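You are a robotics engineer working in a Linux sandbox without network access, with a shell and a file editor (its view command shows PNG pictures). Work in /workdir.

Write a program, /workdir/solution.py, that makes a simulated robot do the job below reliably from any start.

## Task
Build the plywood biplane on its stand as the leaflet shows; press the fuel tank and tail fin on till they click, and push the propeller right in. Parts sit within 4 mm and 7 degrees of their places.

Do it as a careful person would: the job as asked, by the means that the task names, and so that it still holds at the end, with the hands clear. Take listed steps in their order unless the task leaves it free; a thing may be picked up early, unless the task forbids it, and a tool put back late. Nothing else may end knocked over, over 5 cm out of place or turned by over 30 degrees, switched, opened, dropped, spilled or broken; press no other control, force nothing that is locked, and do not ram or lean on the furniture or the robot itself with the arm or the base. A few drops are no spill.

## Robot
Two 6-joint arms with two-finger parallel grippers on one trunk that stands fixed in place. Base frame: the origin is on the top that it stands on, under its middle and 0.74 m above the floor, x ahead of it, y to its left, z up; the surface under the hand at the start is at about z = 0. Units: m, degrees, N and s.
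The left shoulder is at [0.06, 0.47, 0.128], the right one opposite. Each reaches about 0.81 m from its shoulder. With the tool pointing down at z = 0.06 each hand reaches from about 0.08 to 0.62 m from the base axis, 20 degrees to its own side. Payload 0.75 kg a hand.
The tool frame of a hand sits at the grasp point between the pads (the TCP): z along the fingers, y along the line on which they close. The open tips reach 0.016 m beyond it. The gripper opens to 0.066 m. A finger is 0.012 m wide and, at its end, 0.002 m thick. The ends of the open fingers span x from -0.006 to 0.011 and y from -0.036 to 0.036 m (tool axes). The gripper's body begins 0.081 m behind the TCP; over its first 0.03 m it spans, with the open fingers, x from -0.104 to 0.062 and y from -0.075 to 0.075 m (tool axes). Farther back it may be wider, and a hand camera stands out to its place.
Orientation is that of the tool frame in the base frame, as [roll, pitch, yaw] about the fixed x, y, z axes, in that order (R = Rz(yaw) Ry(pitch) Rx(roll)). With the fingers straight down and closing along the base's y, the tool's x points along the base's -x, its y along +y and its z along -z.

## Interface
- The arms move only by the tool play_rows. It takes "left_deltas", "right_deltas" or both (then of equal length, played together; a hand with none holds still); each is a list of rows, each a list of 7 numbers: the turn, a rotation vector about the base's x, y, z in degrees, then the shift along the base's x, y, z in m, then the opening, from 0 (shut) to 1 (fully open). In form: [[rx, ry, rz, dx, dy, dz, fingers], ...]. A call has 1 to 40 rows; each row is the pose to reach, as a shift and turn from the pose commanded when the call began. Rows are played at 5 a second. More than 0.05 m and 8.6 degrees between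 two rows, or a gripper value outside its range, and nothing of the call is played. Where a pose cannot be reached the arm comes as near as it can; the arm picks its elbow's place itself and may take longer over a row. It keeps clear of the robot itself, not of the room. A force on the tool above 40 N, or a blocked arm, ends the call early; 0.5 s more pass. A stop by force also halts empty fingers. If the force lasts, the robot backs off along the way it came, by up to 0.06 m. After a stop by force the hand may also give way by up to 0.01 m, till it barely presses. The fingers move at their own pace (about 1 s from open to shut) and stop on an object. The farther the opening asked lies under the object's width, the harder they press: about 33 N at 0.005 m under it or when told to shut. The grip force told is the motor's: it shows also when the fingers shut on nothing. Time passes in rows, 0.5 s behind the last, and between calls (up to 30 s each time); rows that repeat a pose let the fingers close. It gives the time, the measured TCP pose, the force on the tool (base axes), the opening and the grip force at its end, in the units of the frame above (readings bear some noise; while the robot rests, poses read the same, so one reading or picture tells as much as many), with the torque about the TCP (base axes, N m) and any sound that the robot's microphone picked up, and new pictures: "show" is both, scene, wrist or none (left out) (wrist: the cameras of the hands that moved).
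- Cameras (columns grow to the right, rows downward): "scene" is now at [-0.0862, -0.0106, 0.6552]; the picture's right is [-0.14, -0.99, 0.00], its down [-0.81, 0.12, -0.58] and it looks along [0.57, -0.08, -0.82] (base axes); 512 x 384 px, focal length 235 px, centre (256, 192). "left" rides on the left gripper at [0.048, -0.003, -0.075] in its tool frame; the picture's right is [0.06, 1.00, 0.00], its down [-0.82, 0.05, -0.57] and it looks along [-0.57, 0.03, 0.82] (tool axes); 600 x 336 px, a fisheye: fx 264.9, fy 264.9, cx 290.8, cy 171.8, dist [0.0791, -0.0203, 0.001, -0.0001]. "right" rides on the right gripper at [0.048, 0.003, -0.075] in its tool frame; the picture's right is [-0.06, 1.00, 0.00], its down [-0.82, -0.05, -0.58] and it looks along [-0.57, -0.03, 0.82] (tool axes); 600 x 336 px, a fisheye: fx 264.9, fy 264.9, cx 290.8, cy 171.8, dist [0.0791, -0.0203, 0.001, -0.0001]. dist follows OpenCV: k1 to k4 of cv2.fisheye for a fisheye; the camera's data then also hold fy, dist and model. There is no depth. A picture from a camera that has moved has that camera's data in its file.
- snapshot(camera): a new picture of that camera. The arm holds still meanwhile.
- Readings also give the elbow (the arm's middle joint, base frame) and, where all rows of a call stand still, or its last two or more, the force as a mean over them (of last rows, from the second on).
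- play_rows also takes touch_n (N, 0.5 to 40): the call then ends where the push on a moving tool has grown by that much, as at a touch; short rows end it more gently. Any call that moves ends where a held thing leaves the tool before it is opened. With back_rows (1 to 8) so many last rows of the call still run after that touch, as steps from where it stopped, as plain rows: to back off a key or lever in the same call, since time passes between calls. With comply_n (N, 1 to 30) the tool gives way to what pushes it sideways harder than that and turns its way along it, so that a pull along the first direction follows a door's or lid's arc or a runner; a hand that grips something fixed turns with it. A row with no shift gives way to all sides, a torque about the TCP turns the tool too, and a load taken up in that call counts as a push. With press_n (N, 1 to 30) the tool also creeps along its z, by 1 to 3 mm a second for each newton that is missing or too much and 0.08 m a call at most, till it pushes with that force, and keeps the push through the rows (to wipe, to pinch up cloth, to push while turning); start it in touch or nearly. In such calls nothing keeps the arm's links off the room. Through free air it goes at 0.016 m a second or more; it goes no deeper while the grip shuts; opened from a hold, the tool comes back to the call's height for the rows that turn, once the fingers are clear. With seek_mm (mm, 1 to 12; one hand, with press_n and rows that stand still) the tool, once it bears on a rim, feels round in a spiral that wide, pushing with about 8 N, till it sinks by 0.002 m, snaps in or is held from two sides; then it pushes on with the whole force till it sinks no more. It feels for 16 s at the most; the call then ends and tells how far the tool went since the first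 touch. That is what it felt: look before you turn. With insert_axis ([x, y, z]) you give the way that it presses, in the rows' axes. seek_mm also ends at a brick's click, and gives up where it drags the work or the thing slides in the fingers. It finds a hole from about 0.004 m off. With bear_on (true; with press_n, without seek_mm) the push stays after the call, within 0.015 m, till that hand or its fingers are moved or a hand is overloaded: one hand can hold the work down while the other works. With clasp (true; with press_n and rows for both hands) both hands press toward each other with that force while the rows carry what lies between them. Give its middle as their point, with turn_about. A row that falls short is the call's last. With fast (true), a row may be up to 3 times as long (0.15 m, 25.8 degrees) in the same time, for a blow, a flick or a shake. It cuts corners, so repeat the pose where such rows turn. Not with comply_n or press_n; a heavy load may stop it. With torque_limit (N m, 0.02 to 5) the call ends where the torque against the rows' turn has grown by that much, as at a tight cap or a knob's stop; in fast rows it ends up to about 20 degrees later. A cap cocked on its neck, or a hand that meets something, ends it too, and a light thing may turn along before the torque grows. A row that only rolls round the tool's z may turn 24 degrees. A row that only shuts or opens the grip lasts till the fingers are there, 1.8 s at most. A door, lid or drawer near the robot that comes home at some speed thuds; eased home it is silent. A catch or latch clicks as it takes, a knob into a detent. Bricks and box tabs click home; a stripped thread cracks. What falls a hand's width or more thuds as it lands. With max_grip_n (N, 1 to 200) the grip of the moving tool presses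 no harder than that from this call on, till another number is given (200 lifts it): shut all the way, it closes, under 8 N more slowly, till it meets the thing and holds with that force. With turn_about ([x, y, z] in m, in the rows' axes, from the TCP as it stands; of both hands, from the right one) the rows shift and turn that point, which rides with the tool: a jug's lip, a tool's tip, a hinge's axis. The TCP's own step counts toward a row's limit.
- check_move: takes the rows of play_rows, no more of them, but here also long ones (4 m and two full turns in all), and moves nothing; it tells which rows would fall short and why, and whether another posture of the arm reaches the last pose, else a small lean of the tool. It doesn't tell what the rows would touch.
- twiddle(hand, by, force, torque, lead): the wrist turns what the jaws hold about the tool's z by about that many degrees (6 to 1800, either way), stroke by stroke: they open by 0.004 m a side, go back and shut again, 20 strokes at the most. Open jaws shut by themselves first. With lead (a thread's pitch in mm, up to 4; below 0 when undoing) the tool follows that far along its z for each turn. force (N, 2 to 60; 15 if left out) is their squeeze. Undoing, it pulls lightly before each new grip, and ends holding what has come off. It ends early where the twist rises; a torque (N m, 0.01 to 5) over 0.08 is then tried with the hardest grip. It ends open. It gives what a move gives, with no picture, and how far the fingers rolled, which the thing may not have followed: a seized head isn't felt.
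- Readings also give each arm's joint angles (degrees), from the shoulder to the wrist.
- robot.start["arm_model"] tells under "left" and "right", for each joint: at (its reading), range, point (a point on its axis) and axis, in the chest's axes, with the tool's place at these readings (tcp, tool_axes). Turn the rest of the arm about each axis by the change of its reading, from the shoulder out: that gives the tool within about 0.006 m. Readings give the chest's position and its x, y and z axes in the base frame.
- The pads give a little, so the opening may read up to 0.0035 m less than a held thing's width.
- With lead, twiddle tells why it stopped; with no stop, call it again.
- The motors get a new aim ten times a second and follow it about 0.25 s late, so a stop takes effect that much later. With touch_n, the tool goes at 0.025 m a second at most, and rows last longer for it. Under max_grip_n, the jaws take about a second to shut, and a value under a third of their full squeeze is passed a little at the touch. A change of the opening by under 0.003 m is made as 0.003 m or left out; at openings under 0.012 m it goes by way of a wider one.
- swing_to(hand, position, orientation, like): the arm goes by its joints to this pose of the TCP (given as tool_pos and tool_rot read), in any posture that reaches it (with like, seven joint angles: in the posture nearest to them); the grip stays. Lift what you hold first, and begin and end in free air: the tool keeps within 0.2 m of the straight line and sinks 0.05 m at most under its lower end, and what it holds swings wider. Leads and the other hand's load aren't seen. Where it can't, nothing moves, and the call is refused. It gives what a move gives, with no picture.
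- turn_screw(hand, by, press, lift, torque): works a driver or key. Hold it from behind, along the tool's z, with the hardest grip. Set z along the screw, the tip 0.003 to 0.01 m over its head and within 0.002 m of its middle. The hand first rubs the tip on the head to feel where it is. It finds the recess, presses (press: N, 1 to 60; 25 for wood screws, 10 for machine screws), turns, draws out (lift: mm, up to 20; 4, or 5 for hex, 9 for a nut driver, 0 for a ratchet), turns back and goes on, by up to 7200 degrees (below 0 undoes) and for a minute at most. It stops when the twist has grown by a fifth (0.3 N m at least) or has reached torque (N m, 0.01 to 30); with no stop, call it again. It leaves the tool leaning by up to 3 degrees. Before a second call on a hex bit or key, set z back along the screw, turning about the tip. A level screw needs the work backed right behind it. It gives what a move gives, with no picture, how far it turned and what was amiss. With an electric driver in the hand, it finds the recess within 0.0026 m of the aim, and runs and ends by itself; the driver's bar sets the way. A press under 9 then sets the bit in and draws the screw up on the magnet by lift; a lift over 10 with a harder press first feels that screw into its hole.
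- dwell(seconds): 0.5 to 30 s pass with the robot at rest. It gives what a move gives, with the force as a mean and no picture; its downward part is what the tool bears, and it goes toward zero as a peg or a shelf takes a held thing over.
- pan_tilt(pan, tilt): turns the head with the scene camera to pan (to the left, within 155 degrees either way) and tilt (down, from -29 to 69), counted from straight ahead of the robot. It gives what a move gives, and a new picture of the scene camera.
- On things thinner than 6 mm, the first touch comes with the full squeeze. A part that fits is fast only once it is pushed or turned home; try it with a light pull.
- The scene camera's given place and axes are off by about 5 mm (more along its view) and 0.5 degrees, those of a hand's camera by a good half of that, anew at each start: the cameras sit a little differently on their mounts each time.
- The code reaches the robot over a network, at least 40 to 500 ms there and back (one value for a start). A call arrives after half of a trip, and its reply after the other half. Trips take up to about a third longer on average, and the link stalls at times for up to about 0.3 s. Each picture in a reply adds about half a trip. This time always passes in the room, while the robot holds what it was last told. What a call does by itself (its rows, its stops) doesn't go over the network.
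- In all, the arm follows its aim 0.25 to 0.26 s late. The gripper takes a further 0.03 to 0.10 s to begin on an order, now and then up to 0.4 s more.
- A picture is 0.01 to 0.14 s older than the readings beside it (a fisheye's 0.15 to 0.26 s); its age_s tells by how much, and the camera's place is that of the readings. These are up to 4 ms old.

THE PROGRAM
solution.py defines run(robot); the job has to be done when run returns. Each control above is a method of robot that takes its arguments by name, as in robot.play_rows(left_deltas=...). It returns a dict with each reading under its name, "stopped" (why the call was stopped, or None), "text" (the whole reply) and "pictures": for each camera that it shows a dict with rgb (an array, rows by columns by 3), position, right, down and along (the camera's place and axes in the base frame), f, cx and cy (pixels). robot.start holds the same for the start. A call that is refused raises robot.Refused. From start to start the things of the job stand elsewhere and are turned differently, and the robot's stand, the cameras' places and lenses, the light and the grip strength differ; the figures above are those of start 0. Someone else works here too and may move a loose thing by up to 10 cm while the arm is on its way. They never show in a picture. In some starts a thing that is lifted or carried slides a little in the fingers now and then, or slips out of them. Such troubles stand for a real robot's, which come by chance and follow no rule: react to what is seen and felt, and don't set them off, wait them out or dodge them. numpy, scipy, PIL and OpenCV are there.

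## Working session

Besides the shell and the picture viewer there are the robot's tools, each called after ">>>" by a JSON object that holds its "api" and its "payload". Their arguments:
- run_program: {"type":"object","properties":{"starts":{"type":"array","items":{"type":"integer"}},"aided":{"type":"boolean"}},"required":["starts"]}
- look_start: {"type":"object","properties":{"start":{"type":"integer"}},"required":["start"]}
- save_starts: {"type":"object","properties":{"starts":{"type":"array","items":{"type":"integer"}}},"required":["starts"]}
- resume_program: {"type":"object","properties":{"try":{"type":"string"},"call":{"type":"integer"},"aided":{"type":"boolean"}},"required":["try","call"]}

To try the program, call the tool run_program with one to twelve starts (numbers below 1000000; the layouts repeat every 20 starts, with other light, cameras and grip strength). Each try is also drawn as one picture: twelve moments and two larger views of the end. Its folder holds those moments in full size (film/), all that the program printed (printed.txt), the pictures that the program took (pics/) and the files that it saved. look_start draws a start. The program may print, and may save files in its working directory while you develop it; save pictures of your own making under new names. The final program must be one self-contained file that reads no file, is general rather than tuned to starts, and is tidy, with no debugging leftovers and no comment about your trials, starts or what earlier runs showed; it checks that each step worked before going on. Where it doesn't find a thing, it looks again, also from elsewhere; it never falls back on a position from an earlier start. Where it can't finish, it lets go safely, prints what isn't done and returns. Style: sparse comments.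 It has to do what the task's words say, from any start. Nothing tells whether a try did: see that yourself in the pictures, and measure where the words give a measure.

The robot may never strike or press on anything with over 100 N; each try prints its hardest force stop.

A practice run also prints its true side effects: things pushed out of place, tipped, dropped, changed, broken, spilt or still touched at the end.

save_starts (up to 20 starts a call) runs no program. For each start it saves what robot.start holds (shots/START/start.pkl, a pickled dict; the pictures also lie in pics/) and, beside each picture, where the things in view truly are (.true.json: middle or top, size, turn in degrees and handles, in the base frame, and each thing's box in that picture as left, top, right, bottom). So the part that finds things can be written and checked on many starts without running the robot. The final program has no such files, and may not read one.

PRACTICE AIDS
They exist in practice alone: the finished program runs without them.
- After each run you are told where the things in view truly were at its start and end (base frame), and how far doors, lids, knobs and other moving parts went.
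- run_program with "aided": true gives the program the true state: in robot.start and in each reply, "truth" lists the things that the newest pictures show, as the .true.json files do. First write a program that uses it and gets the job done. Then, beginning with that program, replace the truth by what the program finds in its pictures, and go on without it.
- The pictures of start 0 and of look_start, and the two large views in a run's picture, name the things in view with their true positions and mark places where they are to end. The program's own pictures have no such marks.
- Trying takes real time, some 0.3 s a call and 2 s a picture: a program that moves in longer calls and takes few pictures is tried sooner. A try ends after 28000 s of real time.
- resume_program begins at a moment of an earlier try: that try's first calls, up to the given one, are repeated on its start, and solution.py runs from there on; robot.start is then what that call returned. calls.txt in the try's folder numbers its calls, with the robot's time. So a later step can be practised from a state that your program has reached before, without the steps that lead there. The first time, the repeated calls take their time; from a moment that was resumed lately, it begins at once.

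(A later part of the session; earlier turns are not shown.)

```bash
cd /workdir && cat src/f_rig.py src/g_plan.py
```

```text
from e_arm import *
# ---------------------------------------------------------------- moving

WIDEST, FRONT = .066, .65
SAG = np.array([0, -.1, -.15, -.5, -.39, 0]) * DEG
STOPS = np.array([[-174, -103, 3, -174, -125, -174], [174, 69.5, 177, 174, 125.5, 174]]) * DEG
FRICTION = np.array([.3, .6, .5, .25, .25, .35]) * DEG
STIFFNESS = np.array([43, 170, 170, 40, 30, 11])
SIGNS = np.array(np.meshgrid(1, *[[1, -1]] * 5)).reshape(6, -1).T
PARKED = {side: np.array([yaw, -8, 97, 0, 91, yaw]) * DEG for side, yaw in (('left', -28), ('right', 28))}
POLE = Shape(Hull([(x - .4 * z * .3, y, z) for x, y in disc(52, 8, 0) for z in (0, 600)], 'grey'), step=30 * MM)
FOOT = Shape(Prism('z', 0, 22, [disc(108, 8, 0)], 'dark', 'dark', True), Prism('z', 0, 190, [disc(72, 8, 0)], 'dark', 'dark', True), step=30 * MM)
FEET = [(FOOT, pose(p=s * [1, 1, 0])) for s in SHOULDER.values()]
# The robot refuses to take a hand into this zone round either foot.
GUARD = Shape(Prism('z', 0, 108, [disc(116, 16, 0)], 'dark', 'dark', True), step=30 * MM)
FIXTURES, GUARDS = FEET + [(POLE, pose())], [(GUARD, T) for _, T in FEET]


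def limbs(side, q):
    """Centres of balls, 45 mm in radius, along the arm."""
    T, points, _ = chain(side, q)
    u, upper = np.linspace(0, 1, 7)[:, None], rz(q[0]) @ ry(q[1]) @ (UPPER_ARM * Z)
    return np.vstack([points[1] + upper * u[3:], points[2] + (points[3] - points[2]) * u, points[3] + T[:3, 2] * .05])


def reachable(q, slack=0.):
    return bool((q > LOWEST - slack).all() and (q < HIGHEST + slack).all())


class Rig:
    def __init__(self, robot):
        self.robot, self.world, self.wall, self.clicks, self.boldness = robot, World(), .565, 0, 0
        self.arms = [Arm(self.world, side, robot.start) for side in ('left', 'right')]
        self.stated = Camera.stated(robot.start['pictures']['scene'])
        self.head = Camera(self.world, 'head', self.stated, spread(5, .5))
        for arm in self.arms:
            arm.command, arm.adrift, arm.opening, arm.trim = arm.tool, True, arm.width, np.array([0, -.24, -.06, 0, 0, 0]) * DEG

    def other(self, arm):
        return self.arms[arm is self.arms[0]]

    def call(self, control, **arguments):
        reply = getattr(self.robot, control)(**arguments)
        for arm in self.arms:
            if arm.side + '_tool_pos' in reply:
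                arm.read(reply)
        self.clicks += any(sound in reply['text'].partition('heard')[2] for sound in ('snap', 'click'))
        return reply

    def look(self, arm, *focus):
        picture = Picture(self.call('snapshot', camera=arm.side)['pictures'][arm.side], arm.camera)
        self.world.observe(picture, focus)
        arm.looks += arm.seen
        return picture

    def look_round(self, pan, tilt):
        data = self.call('pan_tilt', pan=pan, tilt=tilt)['pictures']['scene']
        self.head.T, self.stated = Camera.stated(data) @ inv(self.stated) @ self.head.T, Camera.stated(data)
        self.head.loosen(spread(1.5, .2))
        picture = Picture(data, self.head)
        self.world.observe(picture)
        return picture

    def aim(self, arm, q, lead=0):
        """The pose to command so that the arm truly comes to rest at the joint angles q."""
        load = gravity_torques(arm.side, q)
        return fk(arm.side, np.clip(q - arm.error[:6] - arm.error[6:12] * load - arm.error[12:] + SAG * load + arm.trim + lead, *STOPS))

    def anchor(self, arm):
        """The arm's command; if that isn't known exactly, it gets one where it stands."""
        if arm.adrift:
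            T = self.aim(arm, arm.q + arm.bias)
            with contextlib.suppress(self.robot.Refused):
                reply = self.call('swing_to', hand=arm.side, position=T[:3, 3].tolist(), like=arm.joints,
                                  orientation=Rotation.from_matrix(T[:3, :3]).as_euler('xyz', degrees=True).tolist())
                arm.command, arm.adrift = arm.tool if reply['stopped'] else T, bool(reply['stopped'])
        return arm.command

    def play(self, arm, poses):
        rows = []
        for A, B in zip([self.anchor(arm), *poses], poses):
            d = between(A, B)
            n = int(max(norm(d[:3]) / .048, norm(d[3:]) / (8.3 * DEG))) + 1
            rows += [nudged(A, d * (k + 1) / n) for k in range(n)]
        for k in range(0, len(rows), 40):
            steps = np.array([between(arm.command, T) for T in rows[k:k + 40]])
            deltas = np.c_[steps[:, 3:] / DEG, steps[:, :3], [arm.opening / WIDEST] * len(steps)].tolist()
            reply = self.call('play_rows', **{arm.side + '_deltas': deltas}, show='none')
            arm.command = rows[k + len(steps) - 1]
            if reply['stopped'] or any('out of reach' in key for key in reply):
                arm.command, arm.adrift = arm.tool, True
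                raise Trouble('a move ended early: %s' % (reply['stopped'] or 'out of reach'))

    def fingers(self, arm, opening):
        arm.opening = min(opening, WIDEST)
        for _ in range(3 * (abs(arm.width - arm.opening) > 1.5 * MM)):
            width = arm.width
            self.play(arm, [self.anchor(arm)] * 3)
            if abs(arm.width - arm.opening) < 1.5 * MM or abs(arm.width - width) < .3 * MM:
                break

    def follow(self, arm, poses, point=PAD, pushes=None, tail=6):
        """Leads the tool through true poses, with a point of it pushing with the given forces.

        Moving joints are led by their friction, and the others are shaken by as much so that they don't stick.
        """
        last, rows, n = arm.q + arm.bias, [], len(poses) + tail
        for k in range(n):
            i = min(k, len(poses) - 1)
            q = ik(arm.side, poses[i])
            T, points, axes = chain(arm.side, q)
            J = np.cross(axes, apply(T, point) - points)
            if k == 0:
                signs = SIGNS[norm((SIGNS * FRICTION) @ J, axis=1).argmin()]
            moving, last = np.clip((q - last) / (.5 * FRICTION), -1, 1), q
            shake = 1.2 * signs * (-1) ** (k // 2) * min(1, (n - 1 - k) / max(tail / 2, 1))
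            strain = 0 if pushes is None else J @ pushes[i] / STIFFNESS
            rows.append(self.aim(arm, q, strain + FRICTION * (.7 * moving + (1 - abs(moving)) * shake)))
        self.play(arm, rows)

    def glide(self, arm, T, speed=.025, tail=2):
        start, d = arm.pose(), between(arm.pose(), T)
        n = int(max(norm(d[:3]), norm(d[3:]) * .1) / speed * 5) + 1
        self.follow(arm, [nudged(start, d * (k + 1) / n) for k in range(n)], tail=tail)

    def settle(self, arm, T, tolerance, point=PAD, tries=3):
        """Comes to rest with a point of the tool within the tolerance, if it can."""
        for _ in range(tries):
            self.glide(arm, T, tail=10)
            arm.trim = np.clip(arm.trim + .2 * (ik(arm.side, T) - arm.q - arm.bias), -.6 * DEG, .6 * DEG)
            if norm(apply(arm.pose(), point) - apply(T, point)) < tolerance:
                break

    def room(self, arm, q, obstacles, limit, width=None, load=None, partner=None):
        """The least gap, up to the limit, between an arm with its load and all else."""
        T, balls, width = fk(arm.side, q), limbs(arm.side, q), arm.width if width is None else width
        own = hand(T, width) + ([(load[0], T @ load[1])] if load else [])
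        corners = np.vstack([apply(B, s.corners) for s, B in own])
        far = np.maximum(corners.max(0), balls.max(0) + .045)
        limit = min(limit, corners[:, 2].min(), balls[:, 2].min() - .045, 4 * (self.wall - far[1]), FRONT - far[0])
        if partner is not None:
            its = limbs(self.other(arm).side, partner)
            limit = min(limit, norm(balls[:, None] - its, axis=2).min() - .09, norm(corners[:, None] - its, axis=2).min() - .045)
        for shape, B in obstacles:
            if shape.hi[2] > .1 or shape is PALM:
                limit = min(limit, shape.nearest(apply(inv(B), balls), limit + .045) - .045)
        if min(norm(corners - B[:3, 3] - .05 * Z, axis=1).min() for _, B in GUARDS) < .2:
            limit = gap(hand(self.aim(arm, q), width), GUARDS, limit - self.boldness) + self.boldness
        return gap(own, obstacles + FIXTURES, limit)

    def route(self, arm, goal):
        """Joint angles from here to the goal that keep clear of everything."""
        other = self.other(arm)
        obstacles, load = self.world.bodies(arm, arm.held), arm.held and (arm.held.shape, arm.held.T)
        start = arm.q + arm.bias

        def room(q, limit):
            return self.room(arm, q, obstacles, limit, load=load, partner=other.q)

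        def steps(a, b):
            d = between(fk(arm.side, a), fk(arm.side, b))
            n = int(max(norm(d[:3]) / .02, abs(b - a).max() / (4 * DEG))) + 1
            return [a + (b - a) * (k + 1) / n for k in range(n)]

        ends = [(fk(arm.side, q), room(q, .02)) for q in (start, goal)]

        def free(path, margin):
            for k in np.random.default_rng(0).permutation(len(path)):
                T = fk(arm.side, path[k])
                need = min(margin, *(g - 2 * MM + 6 * margin * max(norm(between(E, T) * [1, 1, 1, .1, .1, .1]) - .025, 0) for E, g in ends))
                if room(path[k], need + MM) < need:
                    return False
            return True

        def away(q, up, back):
            moved = ik(arm.side, shifted(fk(arm.side, q) @ pose(p=-back * Z), up * Z))
            return moved if reachable(moved) and abs(moved - q).max() < 50 * DEG else q - np.array([0, 2.2, -.7, 0, 0, 0]) * (up + back)

        rng = np.random.default_rng(1)
        steps_off = [(0, 0), (.03, 0), (0, .04), (.07, 0), (.04, .06), (.12, 0), (.08, .1), (.19, 0)]
        plans = [[away(start, *a), away(goal, *b)] for a, b in sorted(((a, b) for a in steps_off for b in steps_off), key=np.sum)]
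        plans += [[away(start, *a), PARKED[arm.side], away(goal, *a)] for a in steps_off]
        for _ in range(80):
            via = np.clip((start + goal) / 2 + rng.normal(size=6) * [.3, .3, .4, .3, .4, .7] - [0, .3, 0, 0, 0, 0], LOWEST, HIGHEST)
            plans.append([away(start, *rng.uniform(0, .08, 2)), via, away(goal, *rng.uniform(0, .08, 2))])
        for margin in (.025, .012, .004):
            for vias in plans:
                nodes = [start, *vias, goal]
                path = [q for a, b in zip(nodes, nodes[1:]) for q in steps(a, b)]
                if all(reachable(q, 8 * DEG) for q in vias) and free(path, margin):
                    return path
        raise Trouble('no free way for the %s arm' % arm.side)

    def travel(self, arm, T):
        path = self.route(arm, ik(arm.side, T))
        rows = path[:3] + path[3:-4:2] + path[3:][-4:] + path[-1:] * 2
        self.play(arm, [self.aim(arm, q) for q in rows])

    def park(self, arm):
        if abs(arm.q + arm.bias - PARKED[arm.side]).max() > 6 * DEG:
            self.travel(arm, fk(arm.side, PARKED[arm.side]))
from f_rig import *
# ---------------------------------------------------------------- grips

class Part:
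    """Where a part goes on the stand, on what, and how; and where it can be gripped.

    Its mouth is the middle of the joint's leading face, of the given size; it slides on by its depth.
    A site is (axis along which the fingers close, width, middle, cost of fitting the part with that grip).
    Its spot is (point, axes along which the fingertips may be open, opening) for pressing it down.
    """

    def __init__(self, place, on, depth, mouth, size, male, spot, sites, alike=(pose(),), axes=np.eye(3)):
        self.place, self.depth, self.size = pose(p=np.array(place) * MM), depth * MM, np.array(size) * MM
        self.mouth, self.on, self.male, self.sites, self.alike = pose(axes, np.array(mouth) * MM), on, male, sites, alike
        self.out, self.spot = axes[:, 2], spot


def wing_sites(chord):
    return ([(Y, chord, (x, 0, z), abs(x) / 20 + abs(z - 3) / 4) for x in (0, -25, 25, -55, 55) for z in (.7, 3, 5.3)]
            + [(Z, 6, (15, y * (chord / 2 - 7), 3), 12) for y in (-1, 1)])


def likes(height=None, ends=True):
    """The turns that leave a part looking the same: end for end, and upside down."""
    return [A @ B for A in (pose(), pose(rz(np.pi)))[:1 + ends] for B in [pose()] + ([pose(ry(np.pi), height * MM * Z)] if height else [])]


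PARTS = {
    'undercarriage': Part((0, -26, 8), 'stand', 12, (0, 0, 0), (24, 6), True, ((0, 0, 71), (X, Y), 0),
                          [(X, 6, (0, 0, 60), 0), (Y, 20, (0, 0, 60), .5), (X, 30, (0, 0, 49), .3), (Y, 36, (0, 0, 49), .3),
                           (Y, 6, (0, 0, 20), 1), (Y, 6, (23, 0, 30), 2), (Y, 6, (-23, 0, 30), 2)], likes()),
    'lower wing': Part((0, -26, 60), 'undercarriage', 19, (0, 0, 0), (6, 19), False, ((0, 0, 6), (X,), 18), wing_sites(42), likes(6)),
    'fuselage': Part((0, 2.9, 66), 'undercarriage', 13, (0, -28.9, 0), (6, 19), False, ((0, 9, 25.7), (X, Y), 0),
                     [(X, 18.5, (0, y, z), abs(y + 25) / 25) for y, z in ((-62, 22), (-29, 24), (-10, 22), (10, 17), (35, 20))] + [(X, 6, (0, -28.9, 46), .7)]),
    'strut': Part((78, -26, 60), 'lower wing', 6, (0, 0, 0), (6, 25), True, ((0, 0, 64), (Y,), 0),
                  [(X, 6, (0, 0, 54), .5), (Y, 36, (0, 0, 52), .3), (X, 6, (0, 0, 32), 0), (Y, 36, (0, 0, 12), .3), (X, 6, (0, 0, 10), 3)], likes(64)),
    'upper wing': Part((0, -26, 118), 'fuselage', 18, (0, 0, 0), (6, 19), False, ((0, 0, 6), (X,), 22), wing_sites(48), likes(6)),
    'tank': Part((0, -26, 124), 'fuselage', 12, (0, 0, 0), (6, 19), False, ((0, 0, 12.8), (Y,), 26),
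                 [(X, 20, (0, y, z), abs(y) / 9) for y in (0, -9, 9) for z in (4.3, 8.5)] + [(Y, 36, (0, 0, z), .3) for z in (4.3, 8.5)]
                 + [(Z, 12.8, (0, y, 6.4), 9) for y in (-12, 12)], likes(12.8)),
    'tailplane': Part((0, 71, 91.7), 'fuselage', 18, (0, 0, 0), (6, 15), False, ((0, 0, 6), (X,), 16),
                      [(Y, 34, (0, 0, z), 0) for z in (.7, 5.3)] + [(Z, 6, (x, 9, 3), 3) for x in (-28, 28)], likes(6, False)),
    'fin': Part((0, 72.2, 97.7), 'fuselage', 12, (0, -1.2, 0), (6, 15), False, ((0, 5.5, 41.8), (Y,), 0),
                [(X, 6, (0, 2, 21.5), 0), (Y, 28, (0, -1.2, 8.5), .3), (X, 16, (0, -1.2, 8.5), .3), (X, 6, (0, 7, 33), 1)]),
    'propeller': Part((0, -75, 76), 'fuselage', 22, (0, 17, 10), (5, 5), True, None,
                      [(Y, 6, (x, -8.5, 10), abs(x) / 12 - 1.5) for x in (-19, 19, -32, 32)] + [(Z, 16, (x, -8.5, 10), 1) for x in (-22, 22)]
                      + [(Z, 15, (0, -12.5, 10), 1)], likes(20, False), rx(np.pi / 2)),
}
SNAPPING = 'tank', 'fin'


class Grip:
    """A pose of the tool in a part's frame."""

    def __init__(self, T, width, cost, margin=16 * MM, askew=0):
        self.T, self.width, self.cost, self.askew = T, width, cost, askew
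        self.opening = min(width + margin, WIDEST)


def backed(T, distance):
    return T @ pose(p=-distance * Z)


@functools.cache
def grips(name, tight=False):
    """The grips on a part. Those for tight places open less, and may be askew."""
    found, body = [], [(SHAPES[name], pose())]
    for (axis, width, middle, cost), angle, sign in itertools.product(PARTS[name].sites, range(-165, 181, 15), (1, -1)):
        approach = turn(axis * angle * DEG) @ (X if axis[2] else -Z)
        frame = pose(np.c_[np.cross(sign * axis, approach), sign * axis, approach], np.array(middle) * MM)
        if gap(hand(frame @ pose(p=-PAD), (width + 5) * MM), body, 2 * MM) >= 1.5 * MM:
            for askew in (0, -8, 8) if tight else (0,):
                grip = Grip(frame @ pose(rx(askew * DEG)) @ pose(p=-PAD), width * MM, cost, (8 if tight else 16) * MM, abs(askew))
                if gap(hand(grip.T, grip.opening)[:2] + hand(backed(grip.T, 12 * MM), grip.opening)[:2], body, 2 * MM) >= 1.5 * MM:
                    found.append(grip)
    return found


def awkwardness(q):
    a = q / DEG
    return (max(55 - a[2], 0) / 25) ** 2 + (max(a[2] - 140, 0) / 20) ** 2 + (a[3] / 130) ** 2 + (max(35 - a[4], a[4] - 105, 0) / 18) ** 2 + (a[5] / 160) ** 4


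def strain(arm, poses):
    """How awkward these poses are, one after the other; infinite if the arm can't take them."""
    qs = np.array([ik(arm.side, T) for T in poses])
    if not reachable(qs) or np.ptp(qs, axis=0).max() > 60 * DEG:
        return np.inf
    return max(awkwardness(q) for q in qs)


def tilted(part, corner, amount):
    """The part's pose, in its own frame, with one corner of the joint leading."""
    angles = np.where(part.size < 10 * MM, 10, 6) * corner * amount * DEG * (.7 if part is PARTS['upper wing'] else 1)
    pivot = part.mouth @ pose(p=np.r_[corner * part.size / 2, 0])
    return pivot @ pose(turn([-angles[1], angles[0], 0])) @ inv(pivot)


CORNERS = np.array([(1, 1), (-1, -1), (1, -1), (-1, 1)])


class Planner:
    """Chooses arms and grips that take a part from where it is to its place."""

    def __init__(self, rig, thing, goal, obstacles=None):
        self.rig, self.thing, self.start, self.goal, self.part = rig, thing, thing.pose(), goal, PARTS[thing.name]
        self.obstacles = obstacles or rig.world.bodies(thing, *rig.arms)
        self.slack = 2.5 * MM * (thing.parent in rig.arms and not obstacles)

    def cramp(self, arm, poses, width, least):
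        room = .008
        for T in poses:
            room = self.rig.room(arm, ik(arm.side, T), self.obstacles, room, width)
            if room < least - self.slack:
                return np.inf
        return (1 - room / .008) ** 2 * 2

    def picking(self, arm, grip):
        T = self.start @ grip.T
        cost = strain(arm, [T, backed(T, .05), shifted(T, .04 * Z)]) * .6 + (1 + T[2, 2]) * 1.5
        if cost == np.inf or T[2, 2] > .05:
            return np.inf
        return cost + self.cramp(arm, [T, backed(T, .02), backed(T, .05)], grip.opening, 1.2 * MM)

    def blinded(self, arm, poses):
        """The cost of something coming close in front of the camera."""
        eyes = np.array([apply(T, arm.camera.T[:3, 3]) for T in poses])
        return 7 * (1 - min(shape.nearest(apply(inv(B), eyes), .04) for shape, B in self.obstacles) / .04)

    def corners(self, arm, grip, goal):
        entry = goal @ pose(p=self.part.out * self.part.depth)
        found = []
        for corner in CORNERS:
            T = entry @ tilted(self.part, corner, 1) @ grip.T
            # Feeling upward for the hole in the nose would lift the model out of its joints.
            cost = strain(arm, [T, goal @ grip.T, shifted(T, goal[:3, :3] @ self.part.out * .02)]) + 3 * (self.part.mouth[2, :2] @ corner > .5)
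            if cost < np.inf:
                found.append((cost + self.cramp(arm, [T], grip.width, 2 * MM) + self.blinded(arm, [T, goal @ grip.T]), corner))
        return sorted((f for f in found if f[0] < np.inf), key=lambda f: f[0])

    def seating(self, arm, grip, alike):
        """The cost of fitting the part with this grip, turned as one of its likes."""
        T = self.goal @ alike @ grip.T
        if T[2, 2] > .05 or strain(arm, [T, backed(T, .04)]) == np.inf:
            return np.inf
        cost = grip.cost + (1 + T[2, 2]) * 3 + 2 * (alike[2, 2] < 0)
        cost += self.cramp(arm, [T], grip.width + 5 * MM, .5 * MM)
        cost += cost < np.inf and self.cramp(arm, [backed(T, .015), backed(T, .04)], grip.width + 10 * MM, 2 * MM)
        corners = self.corners(arm, Grip(alike @ grip.T, grip.width, 0), self.goal) if cost < np.inf else []
        return cost + corners[0][0] + .2 * (4 - len(corners)) if corners else np.inf

    def best_seating(self, arm, grip):
        return min(((self.seating(arm, grip, alike), alike) for alike in self.part.alike), key=lambda s: s[0])

    @staticmethod
    def apart(first, second):
        """Whether two hands can hold the part together, and come and go."""
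        a, b = first.T, second.T
        if a[:3, 2] @ b[:3, 2] > .5:
            return False
        holding = hand(a, first.width), hand(b, second.width)
        moving = [hand(g.T, g.width + .012) + hand(backed(g.T, .02), g.width + .012) for g in (first, second)]
        return all(gap(x, y, .006) >= .005 for x, y in ((moving[0], holding[1]), (moving[1], holding[0])))

    def meeting(self, giver, first, second):
        """A pose of the part at which one hand can pass it to the other."""
        taker, rng = self.rig.other(giver), np.random.default_rng(0)
        across = unit(first.T[:3, 2] - second.T[:3, 2]) * (1 if giver.side == 'right' else -1)
        base = turn(unit(np.cross(across, Y)) * np.arccos(np.clip(across @ Y, -1, 1)))
        middle, options = (first.T[:3, 3] + second.T[:3, 3]) / 2, []
        for _ in range(500):
            R = turn(rng.normal(size=3) * .35) @ ry(rng.uniform(-np.pi, np.pi)) @ base
            spot = rng.uniform([.12, -.25, .07], [.42, .25, .26])
            H = pose(R, spot - R @ middle)
            cost = strain(giver, [H @ first.T, backed(H @ first.T, .04)])
            cost += cost < np.inf and strain(taker, [H @ second.T, backed(H @ second.T, .05)])
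            if cost < np.inf:
                options.append((cost * .5 + spot[2] * 6 + 1.5 * np.exp(-(norm(spot[:2] - self.goal[:2, 3]) / .13) ** 2), H))
        for cost, H in sorted(options, key=lambda o: o[0])[:60]:
            qs = [ik(giver.side, H @ first.T), ik(taker.side, H @ second.T)]
            if all(self.rig.room(arm, ik(arm.side, T), self.obstacles, .021, WIDEST, load, q) > .02 for arm, T, load, q in (
                    (giver, H @ first.T, (self.thing.shape, inv(first.T)), None), (giver, backed(H @ first.T, .05), None, qs[1]),
                    (taker, H @ second.T, None, None), (taker, backed(H @ second.T, .05), None, qs[0]))):
                return cost, H
        return np.inf, None

    def picks(self, tight, avoid=()):
        """The ways to pick the part up as (cost, arm, grip), the best first."""
        self.rig.boldness = 6 * MM * tight
        found = [(self.picking(arm, grip) + grip.askew / 8 + avoid.count((arm, grip)), arm, grip)
                 for arm in self.rig.arms for grip in grips(self.thing.name, tight)]
        return sorted((f for f in found if f[0] < np.inf), key=lambda f: f[0])

    def pinches(self):
        """Some rough grips from above, wherever the fingers can span the part, as (arm, grip)."""
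        skin, centre, found = apply(self.start, self.thing.shape.skin), self.thing.centre(), []
        for point, yaw, lean in itertools.product([centre, *(.4 * centre + .6 * skin[::len(skin) // 15])], range(0, 360, 15), (-20, 0, 20)):
            R, local = rz(yaw * DEG) @ DOWN @ ry(lean * DEG), (skin - point) @ rz(yaw * DEG)
            span = local[abs(local[:, 0]) < 8 * MM, 1]
            if len(span) and np.ptp(span) < .057:
                middle = np.r_[(point + R[:, 1] * (span.min() + span.max()) / 2)[:2], skin[:, 2].min() + 7 * MM]
                T = pose(R, middle - R @ PAD)
                found += [(norm(middle - centre) / .005 + np.ptp(span) / .02 + strain(arm, [T]), arm, Grip(inv(self.start) @ T, np.ptp(span), 0, 9 * MM))
                          for arm in self.rig.arms]
        return list(itertools.islice(((arm, grip) for _, arm, grip in sorted(found, key=lambda f: f[0]) if self.picking(arm, grip) < np.inf
                                      and gap(hand(grip.T, grip.opening), [(self.thing.shape, pose())], MM) >= MM), 8))

    def ends(self):
        found = [(self.best_seating(arm, grip)[0], arm, grip) for arm in self.rig.arms for grip in grips(self.thing.name)]
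        return [f for f in found if f[0] < np.inf]

    def plan(self, starts):
        """The least cost from one of the starts on, and a list of (arm, grip, where that grip is taken)."""
        plans = [(cost + self.best_seating(arm, grip)[0], [(arm, grip, None)]) for cost, arm, grip in starts]
        best = min(plans, key=lambda p: p[0], default=(np.inf, None))
        if best[0] > 7 and starts:
            pairs = sorted(((a[0] + b[0] + 3, a, b) for a in starts for b in self.ends if a[1] is not b[1]), key=lambda p: p[0])
            tried = 0
            for cost, (_, giver, first), (_, taker, second) in pairs[:1500]:
                if cost + 1.5 > best[0] or tried > 25:
                    break
                if self.apart(first, second):
                    tried += 1
                    extra, H = self.meeting(giver, first, second)
                    if cost + extra < best[0]:
                        best = cost + extra, [(giver, first, None), (taker, second, H)]
        return best if best[0] < np.inf else (np.inf, None)
```

```bash
cd /workdir && sed -n 1,320p src/i_job.py
```

```text
from h_find import *
# ---------------------------------------------------------------- the job

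LOOSENESS = spread(np.array([.2, .2, .3]), np.array([.5, 1.1, .6]))


class Fitting:
    """Joins a held part to its bearer: one corner of the joint goes in first and feels for the walls.

    A stage is the corner's place (x, y and height in mm from the joint's entry), the tilt and the push (N).
    """

    def __init__(self, job, arm, thing, corner):
        self.job, self.rig, self.arm, self.thing, self.part, self.corner = job, job.rig, arm, thing, PARTS[thing.name], corner
        self.axes, self.tip = self.part.mouth[:3, :3], apply(self.part.mouth, np.r_[corner * self.part.size / 2, 0])
        self.inward, self.depth = corner * (1 if self.part.male else -1), self.part.depth / MM
        self.stage, self.entered, self.fixed = np.r_[self.place(), 0, 0, 0, 0], False, None
        # The stand slides under a firm push from the front, and the lower wing dips under a strut.
        self.firmness = .35 if thing is job.propeller else 1
        self.lean, self.dip = (1.25 if corner[0] * thing.place[0, 3] > 0 else .8, 1.5) if thing in job.struts else (1, 0)

    def tool(self, stage):
        goal = self.job.goal(self.thing, self.entered) if self.fixed is None else self.job.stand.pose() @ self.fixed
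        shift = self.axes @ (stage[:3] * MM + self.part.depth * Z)
        return goal @ pose(p=shift) @ tilted(self.part, self.corner, stage[3] * self.lean) @ inv(self.thing.T)

    def place(self):
        return ((apply(inv(self.job.goal(self.thing)) @ self.thing.pose(), self.tip) - self.tip) @ self.axes - self.part.depth * Z) / MM

    def go(self, place, tilt, push=(0, 0, 0), rows=8, tail=4):
        stage = np.r_[place, tilt, push]
        stages = np.linspace(self.stage, stage, rows + 1)[1:]
        pushes = self.firmness * stages[:, 4:] @ (self.job.goal(self.thing)[:3, :3] @ self.axes).T
        self.rig.follow(self.arm, [self.tool(s) for s in stages], apply(self.thing.T, self.tip), pushes, tail)
        self.stage = stage

    def push(self, force, rows=8, tail=4):
        self.go([0, 0, -self.depth], 0, -force * Z, rows, tail)

    def look(self, touched=True):
        bearer = self.job.bearer(self.thing)
        self.job.watch(self.arm, self.thing, touched, bearer)
        fits = [t.fit for t in [self.job.stand] + self.job.done if t.fit]
        if not bearer.seen and sum((fit.support - .5) * fit.count for fit in fits) <= 0:
            raise Trouble('the %s is not where it should be' % bearer.name)
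        return self.place()

    def hover(self):
        rig, arm, aside = self.rig, self.arm, -2.6 * self.inward
        self.stage = np.r_[aside, 14, 1, 0, 0, 0]
        if norm(self.place()) > 40:
            rig.travel(arm, self.tool(self.stage + [0, 0, 20, 0, 0, 0, 0]))
            self.look(False)
        rig.glide(arm, self.tool(self.stage), tail=4)
        self.look(False)
        self.stage[2] = 4
        for _ in range(3):
            rig.settle(arm, self.tool(self.stage), MM, apply(self.thing.T, self.tip), 1)
            if abs(self.look(False)[:2] - aside).max() < 1.3:
                break

    def enter(self):
        self.hover()
        if self.dip:
            self.fixed = inv(self.job.stand.pose()) @ self.job.goal(self.thing)
        self.go(np.r_[self.stage[:2], -.5 - self.dip], 1, -2 * Z)
        beyond, (likely, sure) = np.full(2, .6), (2, 2) if self.thing is self.job.propeller else (2.3, 3.4)
        for rows in (12, 6, 6, 6):
            self.go(np.r_[beyond * self.inward, -1 - self.dip], 1, np.r_[.2 * self.inward, -2], rows)
            place = self.look()
            short = -place[:2] * self.inward
            if -place[2] > (likely if short.max() < .7 else sure) or short.min() < -2:
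                break
            beyond += np.clip(short + .8, 0, 2)
        self.stage[:3], self.fixed = place, None
        return -place[2] > likely - .1

    def slide(self):
        x, y, z = self.stage[:3]
        self.go([x / 2, y / 2, z - .5], 0, np.r_[.1 * self.inward, -2], rows=10)
        height = self.look()[2] + self.depth
        self.entered = True
        if self.thing is self.job.upper_wing and height < self.depth - 1:
            # Lifted clear, the struts stand upright again.
            self.go([0, 0, 10 - self.depth], 0, rows=5, tail=8)
            self.look()
            self.go([0, 0, 5 - self.depth], 0, -Z, rows=6, tail=6)
            return self.look()[2] + self.depth < 9
        for force in (2.5, 4, 6):
            if height < (3.3 if self.thing.name in SNAPPING else 1) or height > self.depth - 1:
                break
            self.stage[2] = height - self.depth
            self.push(force, 6 + int(height), 6)
            height = self.look()[2] + self.depth
        return height < min(4, self.depth / 2)

    def withdraw(self):
        """Draws the part out; if its bearer comes along, puts both back."""
        self.go([0, 0, 10], 0, rows=10 - int(self.place()[2]) // 2)
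        if self.look()[2] > 0:
            return True
        self.entered = True
        self.push(2.5, 20, 6)
        return False

    def finish(self):
        job, thing = self.job, self.thing
        if thing.name in SNAPPING and self.place()[2] + self.depth < 5:
            for force in (11, 17, 24):
                if not job.clicked(thing):
                    self.push(force)
            self.push(1)
        if thing is job.propeller:
            self.push(2.5)
        else:
            self.rig.glide(self.arm, self.arm.pose(), tail=6)
        job.leave(thing)
        job.release(self.arm)
        job.watch(self.arm, thing, True, job.bearer(thing))


class Job(Finder):
    def __init__(self, robot):
        super().__init__(Rig(robot))
        self.stand, self.done, self.tried, self.attempt = self.furniture['stand'], [], [], 0
        _, self.lower_wing, self.fuselage, *self.struts, self.upper_wing, self.tank, _, self.fin, self.propeller = self.parts
        self.stand.place = pose()
        for thing in self.parts:
            thing.place, thing.clicks, thing.stuck = PARTS[thing.name].place.copy(), np.inf, False
        self.struts[1].place[0, 3] *= -1

    def bearer(self, thing):
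        return next(t for t in [self.stand] + self.parts if t.name == PARTS[thing.name].on)

    def goal(self, thing, upright=False):
        """Where a part belongs: on its bearer as that stands, or as it would stand if nothing tilted it."""
        bearer = self.lower_wing if upright and thing is self.upper_wing else self.bearer(thing)
        T = bearer.pose()
        if upright and bearer is not self.stand:
            mouth = PARTS[bearer.name].mouth
            G = self.goal(bearer, True) @ mouth
            T = G @ pose(rz(rotvec((inv(G) @ T @ mouth)[:3, :3])[2])) @ inv(mouth)
        return T @ inv(bearer.place) @ thing.place

    def foresee(self, thing):
        """A planner for the time when the parts before this one are in their places."""
        k, S = self.parts.index(thing), self.stand.pose()
        obstacles = self.world.bodies(*self.parts[:k + 1], *self.rig.arms) + [(p.shape, S @ p.place) for p in self.parts[:k]]
        return Planner(self.rig, thing, S @ thing.place, obstacles)

    def misfit(self, thing):
        """How far a part's joint is aside, short of home and turned; the propeller's spin is told apart."""
        mouth = PARTS[thing.name].mouth
        d = between(pose(), inv(self.goal(thing) @ mouth) @ thing.pose() @ mouth)
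        return norm(d[:2]), d[2], norm(d[3:5] if thing is self.propeller else d[3:]), abs(d[5])

    def joined(self, thing):
        aside, short, turned, _ = self.misfit(thing)
        return aside < 4 * MM and -4 * MM < short < PARTS[thing.name].depth - MM and turned < 12 * DEG

    def home(self, thing, tolerance, angle=5 * DEG):
        return thing.seen and self.joined(thing) and self.misfit(thing)[1] < tolerance and self.misfit(thing)[2] < angle

    def clicked(self, thing):
        return thing.name in SNAPPING and self.rig.clicks > thing.clicks

    def shaken(self):
        self.stand.loosen(spread(np.array([1, 1, .01]), np.array([.02, .02, .5])))
        for thing in self.done:
            thing.relax(inv(thing.parent.place) @ thing.place, LOOSENESS, .7)

    def watch(self, arm, thing, touched=False, *others):
        """Looks at a part in the hand, or about to be, and at the model."""
        if touched:
            self.shaken()
        if thing is arm.held:
            if arm.empty():
                raise Trouble('the %s has slipped out' % thing.name)
            thing.loosen(spread(.3, .6) if touched else spread(.1, .2), arm.pose() @ pose(p=PAD))
        self.rig.look(arm, thing, self.stand, *others)
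        if not thing.seen:
            raise Trouble('the %s is not where it should be' % thing.name)

    # ------------------------------------------------------------ handling

    def reach(self, arm, thing, grip, where):
        """Puts the open fingers round a part; where() gives its pose as each look corrects it."""
        rig = self.rig
        self.tried.append((arm, grip))
        if thing.parent not in rig.arms:
            rig.park(rig.other(arm))
        rig.fingers(arm, grip.opening)
        rig.travel(arm, backed(where() @ grip.T, .05))
        self.watch(arm, thing)
        rig.glide(arm, backed(where() @ grip.T, .024), tail=4)
        self.watch(arm, thing)
        rig.settle(arm, where() @ grip.T, 1.2 * MM, tries=2)

    def take(self, arm, thing, grip):
        self.reach(arm, thing, grip, thing.pose)
        self.rig.fingers(arm, 0)
        if abs(arm.width + 1.5 * MM - grip.width) > (3.5 + grip.askew / 4) * MM:
            thing.found = thing.parent is not None or self.attempt % 2 == 0
            raise Trouble('the fingers did not close on the %s' % thing.name)
        thing.attach(arm)
        thing.loosen(*thing.doubt())
        thing.loosen(spread(1.5, 2 + X * grip.askew * .6), arm.pose() @ pose(p=PAD))
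        arm.held, arm.grip, thing.stuck = thing, grip, False
        self.world.constrain(about(-apply(thing.pose() @ grip.T, PAD))[:3].T.dot(arm.pose()[:3, 1])[None] @ (thing.jacobian() - arm.jacobian()),
                             -apply(thing.T @ grip.T, PAD)[1:2], np.eye(1) * (.4 * MM) ** 2)

    def choose(self, thing, to_fit=True):
        """The arm and grip to pick a part up with. One that lies in a corner is dragged out first."""
        for tight in (False, False, True):
            planner = Planner(self.rig, thing, self.goal(thing))
            picks = planner.picks(tight, self.tried)
            if picks:
                plan = to_fit and planner.plan(picks)[1]
                return plan[0][:2] if plan else picks[0][1:]
            if not tight and thing.parent is None:
                self.drag(thing)
        raise Trouble('no way to pick the %s up' % thing.name)

    def drag(self, thing):
        """Pinches a loose part anyhow and slides it to where there is more room round it, if there is such a place."""
        rig, T, centre, planner = self.rig, thing.pose(), thing.centre(), Planner(self.rig, thing, self.goal(thing))
        others = planner.obstacles + FIXTURES

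        def room(way, limit, bodies=others + GUARDS):
            return gap([(thing.shape, shifted(T, way))], bodies, limit)

        def cramp(way):
            return .15 * norm(way) - min(3 * room(way, .04), room(way + .06 * Z, .1), room(way + .12 * Z, .1))

        ways = [0 * Z] + [rz(angle * DEG) @ X * length for angle in range(0, 360, 20) for length in (.02, .05, .08)]
        pinches = planner.pinches()
        for way in itertools.takewhile(np.any, sorted(ways, key=cramp)):
            if min(room(w, .004, others) for w in np.linspace(0, way, 10)) < room(0 * Z, .004, others) - .5 * MM:
                continue
            for arm, grip in pinches:
                path = [shifted(T @ grip.T, w + 2 * MM * Z) for w in np.linspace(0, way, 6)]
                if strain(arm, path) < np.inf and planner.cramp(arm, path, grip.opening, MM) < np.inf:
                    self.reach(arm, thing, grip, thing.pose)
                    rig.fingers(arm, 0)
                    thing.found = False
                    rig.glide(arm, shifted(arm.pose(), way + 2 * MM * Z))
                    self.release(arm)
                    return self.search_at(thing, centre + way, []) or self.search(thing)

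    def pick(self, thing, to_fit=True):
        arm, grip = self.choose(thing, to_fit)
        self.take(arm, thing, grip)
        self.retreat(arm)
        self.watch(arm, thing)

    def release(self, arm):
        arm.held = None
        self.rig.fingers(arm, arm.width + 13 * MM)
        self.rig.glide(arm, backed(arm.pose(), .04))

    def retreat(self, arm):
        """Draws a hand, with what it holds, back from what is near."""
        rig, thing = self.rig, arm.held
        if thing:
            way = self.goal(thing)[:3, :3] @ PARTS[thing.name].out if self.joined(thing) else Z
            return rig.glide(arm, shifted(arm.pose(), .04 * way))
        if arm.opening == 0 and arm.width > 2 * MM:
            rig.fingers(arm, arm.width + 13 * MM)
        if rig.room(arm, arm.q + arm.bias, self.world.bodies(arm), .02) < .015:
            rig.glide(arm, backed(arm.pose(), .04))

    def leave(self, thing):
        """Notes that a part is left on its joint, down which it may slide."""
        short, part = self.misfit(thing)[1], PARTS[thing.name]
        thing.attach(self.bearer(thing))
        thing.T = shifted(thing.T, -max(short, 0) / 2 * part.out * part.out[2] - min(short, 0) * part.out)
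        thing.loosen(spread(.4 + Z * (1 + abs(short) / MM / 2), 1.5 + Z * 5 * (thing is self.propeller)), thing.pose() @ part.mouth)

    def put_down(self, arm):
        """Lays a held part on a free spot of the table, turned so that it can be fitted from there."""
        rig, thing, options = self.rig, arm.held, []
        others, R, planner = self.world.bodies(arm, thing), thing.pose()[:3, :3], self.foresee(thing)
        shunned = np.array([apply(self.stand.pose(), self.upper_wing.place[:3, 3]), *SHOULDER.values()])[:, :2]

        def effort(T):
            crowding = 40 * np.maximum([.18, .24, .24] - norm(shunned - apply(T, thing.shape.mid)[:2], axis=1), 0).sum()
            return strain(arm, [T @ inv(thing.T)]) + 2 * (T @ inv(thing.T))[2, 2] + crowding + 2 * norm(between(thing.pose(), T)[:3])

        def free(T, margin):
            return (effort(T) < np.inf and gap([(thing.shape, T)], others + FIXTURES, margin) >= margin
                    and rig.room(arm, ik(arm.side, T @ inv(thing.T)), others, .002, arm.width + .013) > 0)

        def prospect(T):
            planner.start = T
            return min(planner.plan(planner.picks(False))[0], 20)

        for margin in (.04, .015):
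            for up, yaw in itertools.product([*rests(thing.name), R[2]], range(0, 360, 30)) if not options else ():
                level = rz(yaw * DEG) @ upright(R @ up) @ R
                heights = thing.shape.corners @ level[2]
                risk = 100 * np.ptp(heights) + 20 * (np.ptp(heights) > .04 or all(up @ rest < .99 for rest in rests(thing.name)))
                spots = [pose(level, (x, y, 2 * MM - heights.min())) for x in np.arange(.12, .46, .055) for y in np.arange(-.33, .34, .055)]
                options += [(effort(T) + risk, T) for T in itertools.islice((T for T in sorted(spots, key=effort) if free(T, margin)), 1)]
        if not options:
            raise Trouble('no place to lay the %s down' % thing.name)
        T = min(sorted(options, key=lambda o: o[0])[:10], key=lambda o: o[0] + prospect(o[1]))[1] @ inv(thing.T)
        rig.travel(arm, shifted(T, .03 * Z))
        rig.glide(arm, T, tail=6)
        thing.attach(None)
        thing.loosen(spread(3, 5))
        self.release(arm)

    def move_aside(self, thing):
        if thing.parent not in self.rig.arms:
            self.locate(thing)
            self.pick(thing, False)
        self.put_down(thing.parent)
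        self.locate(thing)

    def make_room(self):
```

```bash
cd /workdir && sed -n 321,610p src/i_job.py
```

```text
        """Moves loose parts aside that the growing model would put out of reach."""
        for thing in self.parts[len(self.done) + 1:]:
            near = thing.found and thing.parent is None and norm(thing.centre() - self.stand.centre()) < .25
            if near and not self.foresee(thing).picks(False):
                self.venture(self.move_aside, thing)

    def fetch(self, thing):
        """Gets a part into the hand that can fit it."""
        rig = self.rig
        for _ in range(5):
            if thing.parent not in rig.arms:
                self.pick(thing)
            giver = thing.parent
            plan = Planner(rig, thing, self.goal(thing)).plan([(0, giver, Grip(inv(thing.T), giver.grip.width, giver.grip.cost))])[1]
            if not plan:
                self.move_aside(thing)
            elif len(plan) == 1:
                return giver
            else:
                arm, grip, meeting = plan[1]
                rig.travel(giver, meeting @ inv(thing.T))
                self.watch(giver, thing)
                self.take(arm, thing, grip)
                rig.glide(giver, giver.pose(), tail=6)
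                self.release(giver)
                rig.park(giver)
                self.watch(arm, thing)
        raise Trouble('no grip to fit the %s with' % thing.name)

    # ------------------------------------------------------------ building

    def seat(self, arm, thing):
        planner = Planner(self.rig, thing, self.goal(thing))
        alike = planner.best_seating(arm, Grip(inv(thing.T), arm.grip.width, 0))[1]
        thing.attach(arm, inv(alike))
        corners = planner.corners(arm, Grip(inv(thing.T), arm.grip.width, 0), self.goal(thing))
        for _, corner in (corners * 5)[:5]:
            fitting = Fitting(self, arm, thing, corner)
            if fitting.enter() and fitting.slide() or not fitting.withdraw():
                return fitting.finish()
        raise Trouble('the %s does not go on' % thing.name)

    def poking(self, point, axes, width):
        """An arm, and a pose in which its fingertips, open along one of the axes, can press down on a point."""
        options, obstacles = [], self.world.bodies(*self.rig.arms)
        for arm, axis, sign, lean in itertools.product(self.rig.arms, axes, (1, -1), range(-45, 46, 15)):
            approach = turn(axis * lean * DEG) @ -Z
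            R = np.c_[np.cross(axis * sign, approach), axis * sign, approach]
            tip = np.array([4 - 4.9 * np.sign(round(R[2, 0], 2)), 0, 16]) * MM
            T = pose(R, point - R @ tip)
            options.append((strain(arm, [T, shifted(T, .03 * Z)]) + abs(lean) / 15, arm, T, tip))
        for cost, arm, T, tip in sorted(options, key=lambda o: o[0]):
            if cost < np.inf and all(self.rig.room(arm, ik(arm.side, shifted(T, up * Z)), obstacles, .004, width) > .002 for up in (.004, .03)):
                return arm, T, tip
        return None, None, None

    def approach(self, arm, thing, target, tip, width):
        """Brings the fingertips to rest just above their target on a part."""
        rig = self.rig
        rig.park(rig.other(arm))
        rig.travel(arm, target(.03))
        self.watch(arm, thing, True)
        rig.fingers(arm, width)
        rig.glide(arm, target(.008), tail=4)
        rig.look(arm, thing)
        rig.settle(arm, target(.003), MM, tip, 2)

    def press(self, thing, forces):
        """Presses a part down with the fingertips, harder each time, till it clicks."""
        rig, (point, axes, width) = self.rig, PARTS[thing.name].spot
        point, width = np.array(point) * MM, width * MM
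        arm, T, tip = self.poking(apply(thing.pose(), point), [self.stand.pose()[:3, :3] @ axis for axis in axes], width)

        def target(height=0.):
            return shifted(T, apply(thing.pose(), point) - apply(T, tip) + height * Z)

        if not arm:
            raise Trouble('no way to press on the %s' % thing.name)
        self.approach(arm, thing, target, tip, width)
        for before, force in zip([0, *forces], forces):
            rig.follow(arm, [target()] * 8, tip, np.outer(np.linspace(before, force, 8), -Z), 4)
            if self.clicked(thing):
                break
        rig.follow(arm, [target()] * 8, tip, np.outer(np.linspace(force, 0, 8), -Z), 0)
        rig.glide(arm, target(.03))
        self.shaken()
        self.leave(thing)
        self.inspect(thing, self.bearer(thing))

    def bed_down(self, thing):
        if not self.home(thing, 1.5 * MM):
            self.inspect(thing, self.bearer(thing))
        if thing.seen and self.joined(thing) and not self.home(thing, 1.5 * MM):
            self.press(thing, (6,))
        return self.home(thing, 2.3 * MM)

    def snap_on(self, thing):
        for forces in ((12, 19, 26), (22, 27)):
            if not self.clicked(thing) and thing.seen and self.joined(thing):
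                self.press(thing, forces)
        return self.clicked(thing) or self.home(thing, MM)

    def push_in(self, thing):
        """Grips the propeller again where it sits till it is level and right in."""
        for tries_left in (2, 1, 0):
            self.inspect(thing, self.fuselage, side=-self.stand.pose()[:3, 1])
            if not (tries_left and thing.seen and self.joined(thing)) or self.home(thing, 1.2 * MM) and self.misfit(thing)[3] < 5 * DEG:
                return self.home(thing, 2.3 * MM, 7 * DEG)
            arm, grip = self.choose(thing)
            self.take(arm, thing, grip)
            self.watch(arm, thing, True, self.fuselage)
            fitting = Fitting(self, arm, thing, CORNERS[0])
            self.rig.glide(arm, fitting.tool(fitting.stage), speed=.008)
            fitting.push(2.5)
            fitting.look()
            fitting.finish()

    def fit(self, thing):
        if thing.parent in self.rig.arms:
            self.regain(thing)
        if not self.clicked(thing):
            if thing.parent not in self.rig.arms:
                self.locate(thing)
            if thing.parent is not self.bearer(thing) or thing.stuck or not self.joined(thing):
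                self.seat(self.fetch(thing), thing)
        if not (self.snap_on if thing.name in SNAPPING else self.push_in if thing is self.propeller else self.bed_down)(thing):
            thing.stuck = True
            raise Trouble('the %s is not home' % thing.name)
        thing.relax(inv(thing.parent.place) @ thing.place, LOOSENESS, .5)
        self.done.append(thing)

    def level(self, fuselage):
        """Presses the fuselage down if a strut has tipped the wing under it."""
        if abs((inv(self.stand.pose()) @ self.lower_wing.pose())[2, 0]) > np.sin(2.5 * DEG):
            self.press(fuselage, (6,))

    def offset(self, thing):
        """How far the middle of a part is from its place, in the stand's axes."""
        return apply(inv(self.stand.pose()) @ thing.pose(), thing.shape.mid) - apply(thing.place, thing.shape.mid)

    def centre_tail(self):
        """Nearly shuts the fingers round the fin's place."""
        picks = [p for p in Planner(self.rig, self.fin, self.goal(self.fin)).picks(False, self.tried) if p[2].width < 7 * MM]
        for _, arm, grip in picks[:1]:
            self.reach(arm, self.fin, grip, lambda: self.stand.pose() @ self.fin.place)
            self.rig.fingers(arm, grip.width + 1.2 * MM)
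            self.release(arm)

    def reseat(self):
        """Lifts the model by its tank till the struts stand free, and lowers it squarely."""
        rig, tank = self.rig, self.tank
        arm, grip = self.choose(tank, False)
        self.reach(arm, tank, grip, tank.pose)
        rig.fingers(arm, 0)
        T = self.stand.pose() @ tank.place @ inv(tank.pose()) @ arm.pose()
        rig.glide(arm, shifted(T, 8.5 * MM * Z), speed=.005, tail=10)
        rig.follow(arm, [shifted(T, h * MM * Z) for h in np.linspace(8, 0, 20)], pushes=np.outer(np.geomspace(.3, 3, 20), -Z))
        rig.glide(arm, arm.pose(), tail=6)
        self.release(arm)
        for thing in self.done:
            thing.relax(inv(thing.parent.place) @ thing.place, 2 * LOOSENESS, .3)

    def true_up(self, fuselage):
        """Sets the model square on its stand where the play of the joints has added up."""
        for tries_left in (5, 4, 3, 2, 1, 0):
            self.shaken()
            fuselage.loosen(spread(.5, 1))
            visited = []
            for _ in range(2):
                self.inspect(self.stand, fuselage, self.upper_wing, distance=.26, visited=visited)
            if tries_left and max(norm(self.offset(self.tank)), *(abs(self.offset(t)[2]) for t in self.done)) > 2 * MM:
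                self.reseat()
            elif tries_left and abs(self.offset(self.fin)[0]) > 2.2 * MM:
                self.centre_tail()
            else:
                break

    def audit(self, thing):
        """Strikes a fitted part off the list if no look finds it in its place."""
        visited = []
        while not (self.home(thing, 3 * MM, 7 * DEG) and thing.fit.support > .6):
            if len(visited) == 3:
                return self.done.remove(thing)
            self.inspect(thing, self.bearer(thing), visited=visited)

    def build(self):
        for _ in range(2 * len(self.parts)):
            thing = next((t for t in self.parts if t not in self.done), None)
            if thing is None:
                break
            if thing in self.struts and self.upper_wing in self.done:
                self.done.remove(self.upper_wing)
                self.persist(self.move_aside, self.upper_wing)
            if thing in (self.lower_wing, self.upper_wing):
                self.make_room()
            thing.clicks = self.rig.clicks
            self.persist(self.fit, thing)
            if thing in self.struts:
                self.venture(self.level, self.fuselage)
            if thing in (*self.struts, self.upper_wing):
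                for strut in [t for t in self.struts if t in self.done]:
                    self.persist(self.audit, strut)
        if len(self.done) == len(self.parts):
            self.venture(self.true_up, self.fuselage)
        for thing in self.done[::-1]:
            self.persist(self.audit, thing)

    # ------------------------------------------------------------ mishaps

    def persist(self, action, thing, attempts=10):
        self.tried = []
        for self.attempt in range(attempts):
            try:
                if self.attempt:
                    self.recover(thing)
                return action(thing)
            except (Trouble, self.rig.robot.Refused, np.linalg.LinAlgError) as trouble:
                print(trouble)
        raise Trouble('giving up on the %s' % thing.name)

    def venture(self, action, thing):
        """Tries a step that the job may do without."""
        try:
            self.persist(action, thing, 4)
        except Trouble:
            self.persist(self.let_go, thing)

    def recover(self, thing):
        """Finds out what the hands still hold, and gets them clear."""
        rig = self.rig
        rig.call('dwell', seconds=1)
        holders = [arm for arm in rig.arms if arm.held and not arm.empty() and not self.clicked(thing)]
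        for arm in rig.arms:
            arm.held = thing if arm in holders and (arm is thing.parent or thing.parent not in holders) else None
            if arm.held and arm is not thing.parent:
                thing.attach(arm)
        if thing.parent in rig.arms and not holders:
            if self.joined(thing) or self.clicked(thing):
                self.leave(thing)
            else:
                thing.attach(None)
                thing.found = False
        for arm in sorted(rig.arms, key=lambda arm: arm.held is not None):
            if arm.held is None or rig.room(arm, arm.q + arm.bias, self.world.bodies(arm, thing), .03, load=(thing.shape, thing.T)) < .03:
                self.retreat(arm)
        if holders:
            self.look_over()

    def regain(self, thing):
        """Sees how a part lies in the hand; if that fails, or after several mishaps, lays it down."""
        arm = thing.parent
        thing.loosen(*thing.doubt())
        self.rig.look(arm, thing)
        if self.attempt % 3 == 0 or not thing.seen:
            self.put_down(arm)

    def let_go(self, thing):
        if not self.attempt:
            self.recover(thing)
        if thing.parent in self.rig.arms:
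            self.put_down(thing.parent)

    def wind_up(self):
        """Lays down what is still held and takes the hands away."""
        for thing in self.parts:
            if thing.parent in self.rig.arms:
                with contextlib.suppress(Trouble):
                    self.persist(self.let_go, thing, 3)
        with contextlib.suppress(Trouble):
            self.persist(lambda _: self.clear_view(), self.propeller, 3)


def run(robot):
    job = Job(robot)
    try:
        job.persist(lambda _: job.survey(), job.parts[0], 3)
        job.build()
    except Trouble as trouble:
        print(trouble)
    job.wind_up()
    missing = [thing.name for thing in job.parts if thing not in job.done or norm(job.offset(thing)) > 4 * MM]
    print('Not done: ' + ', '.join(missing) if missing else 'The biplane is built.')
```

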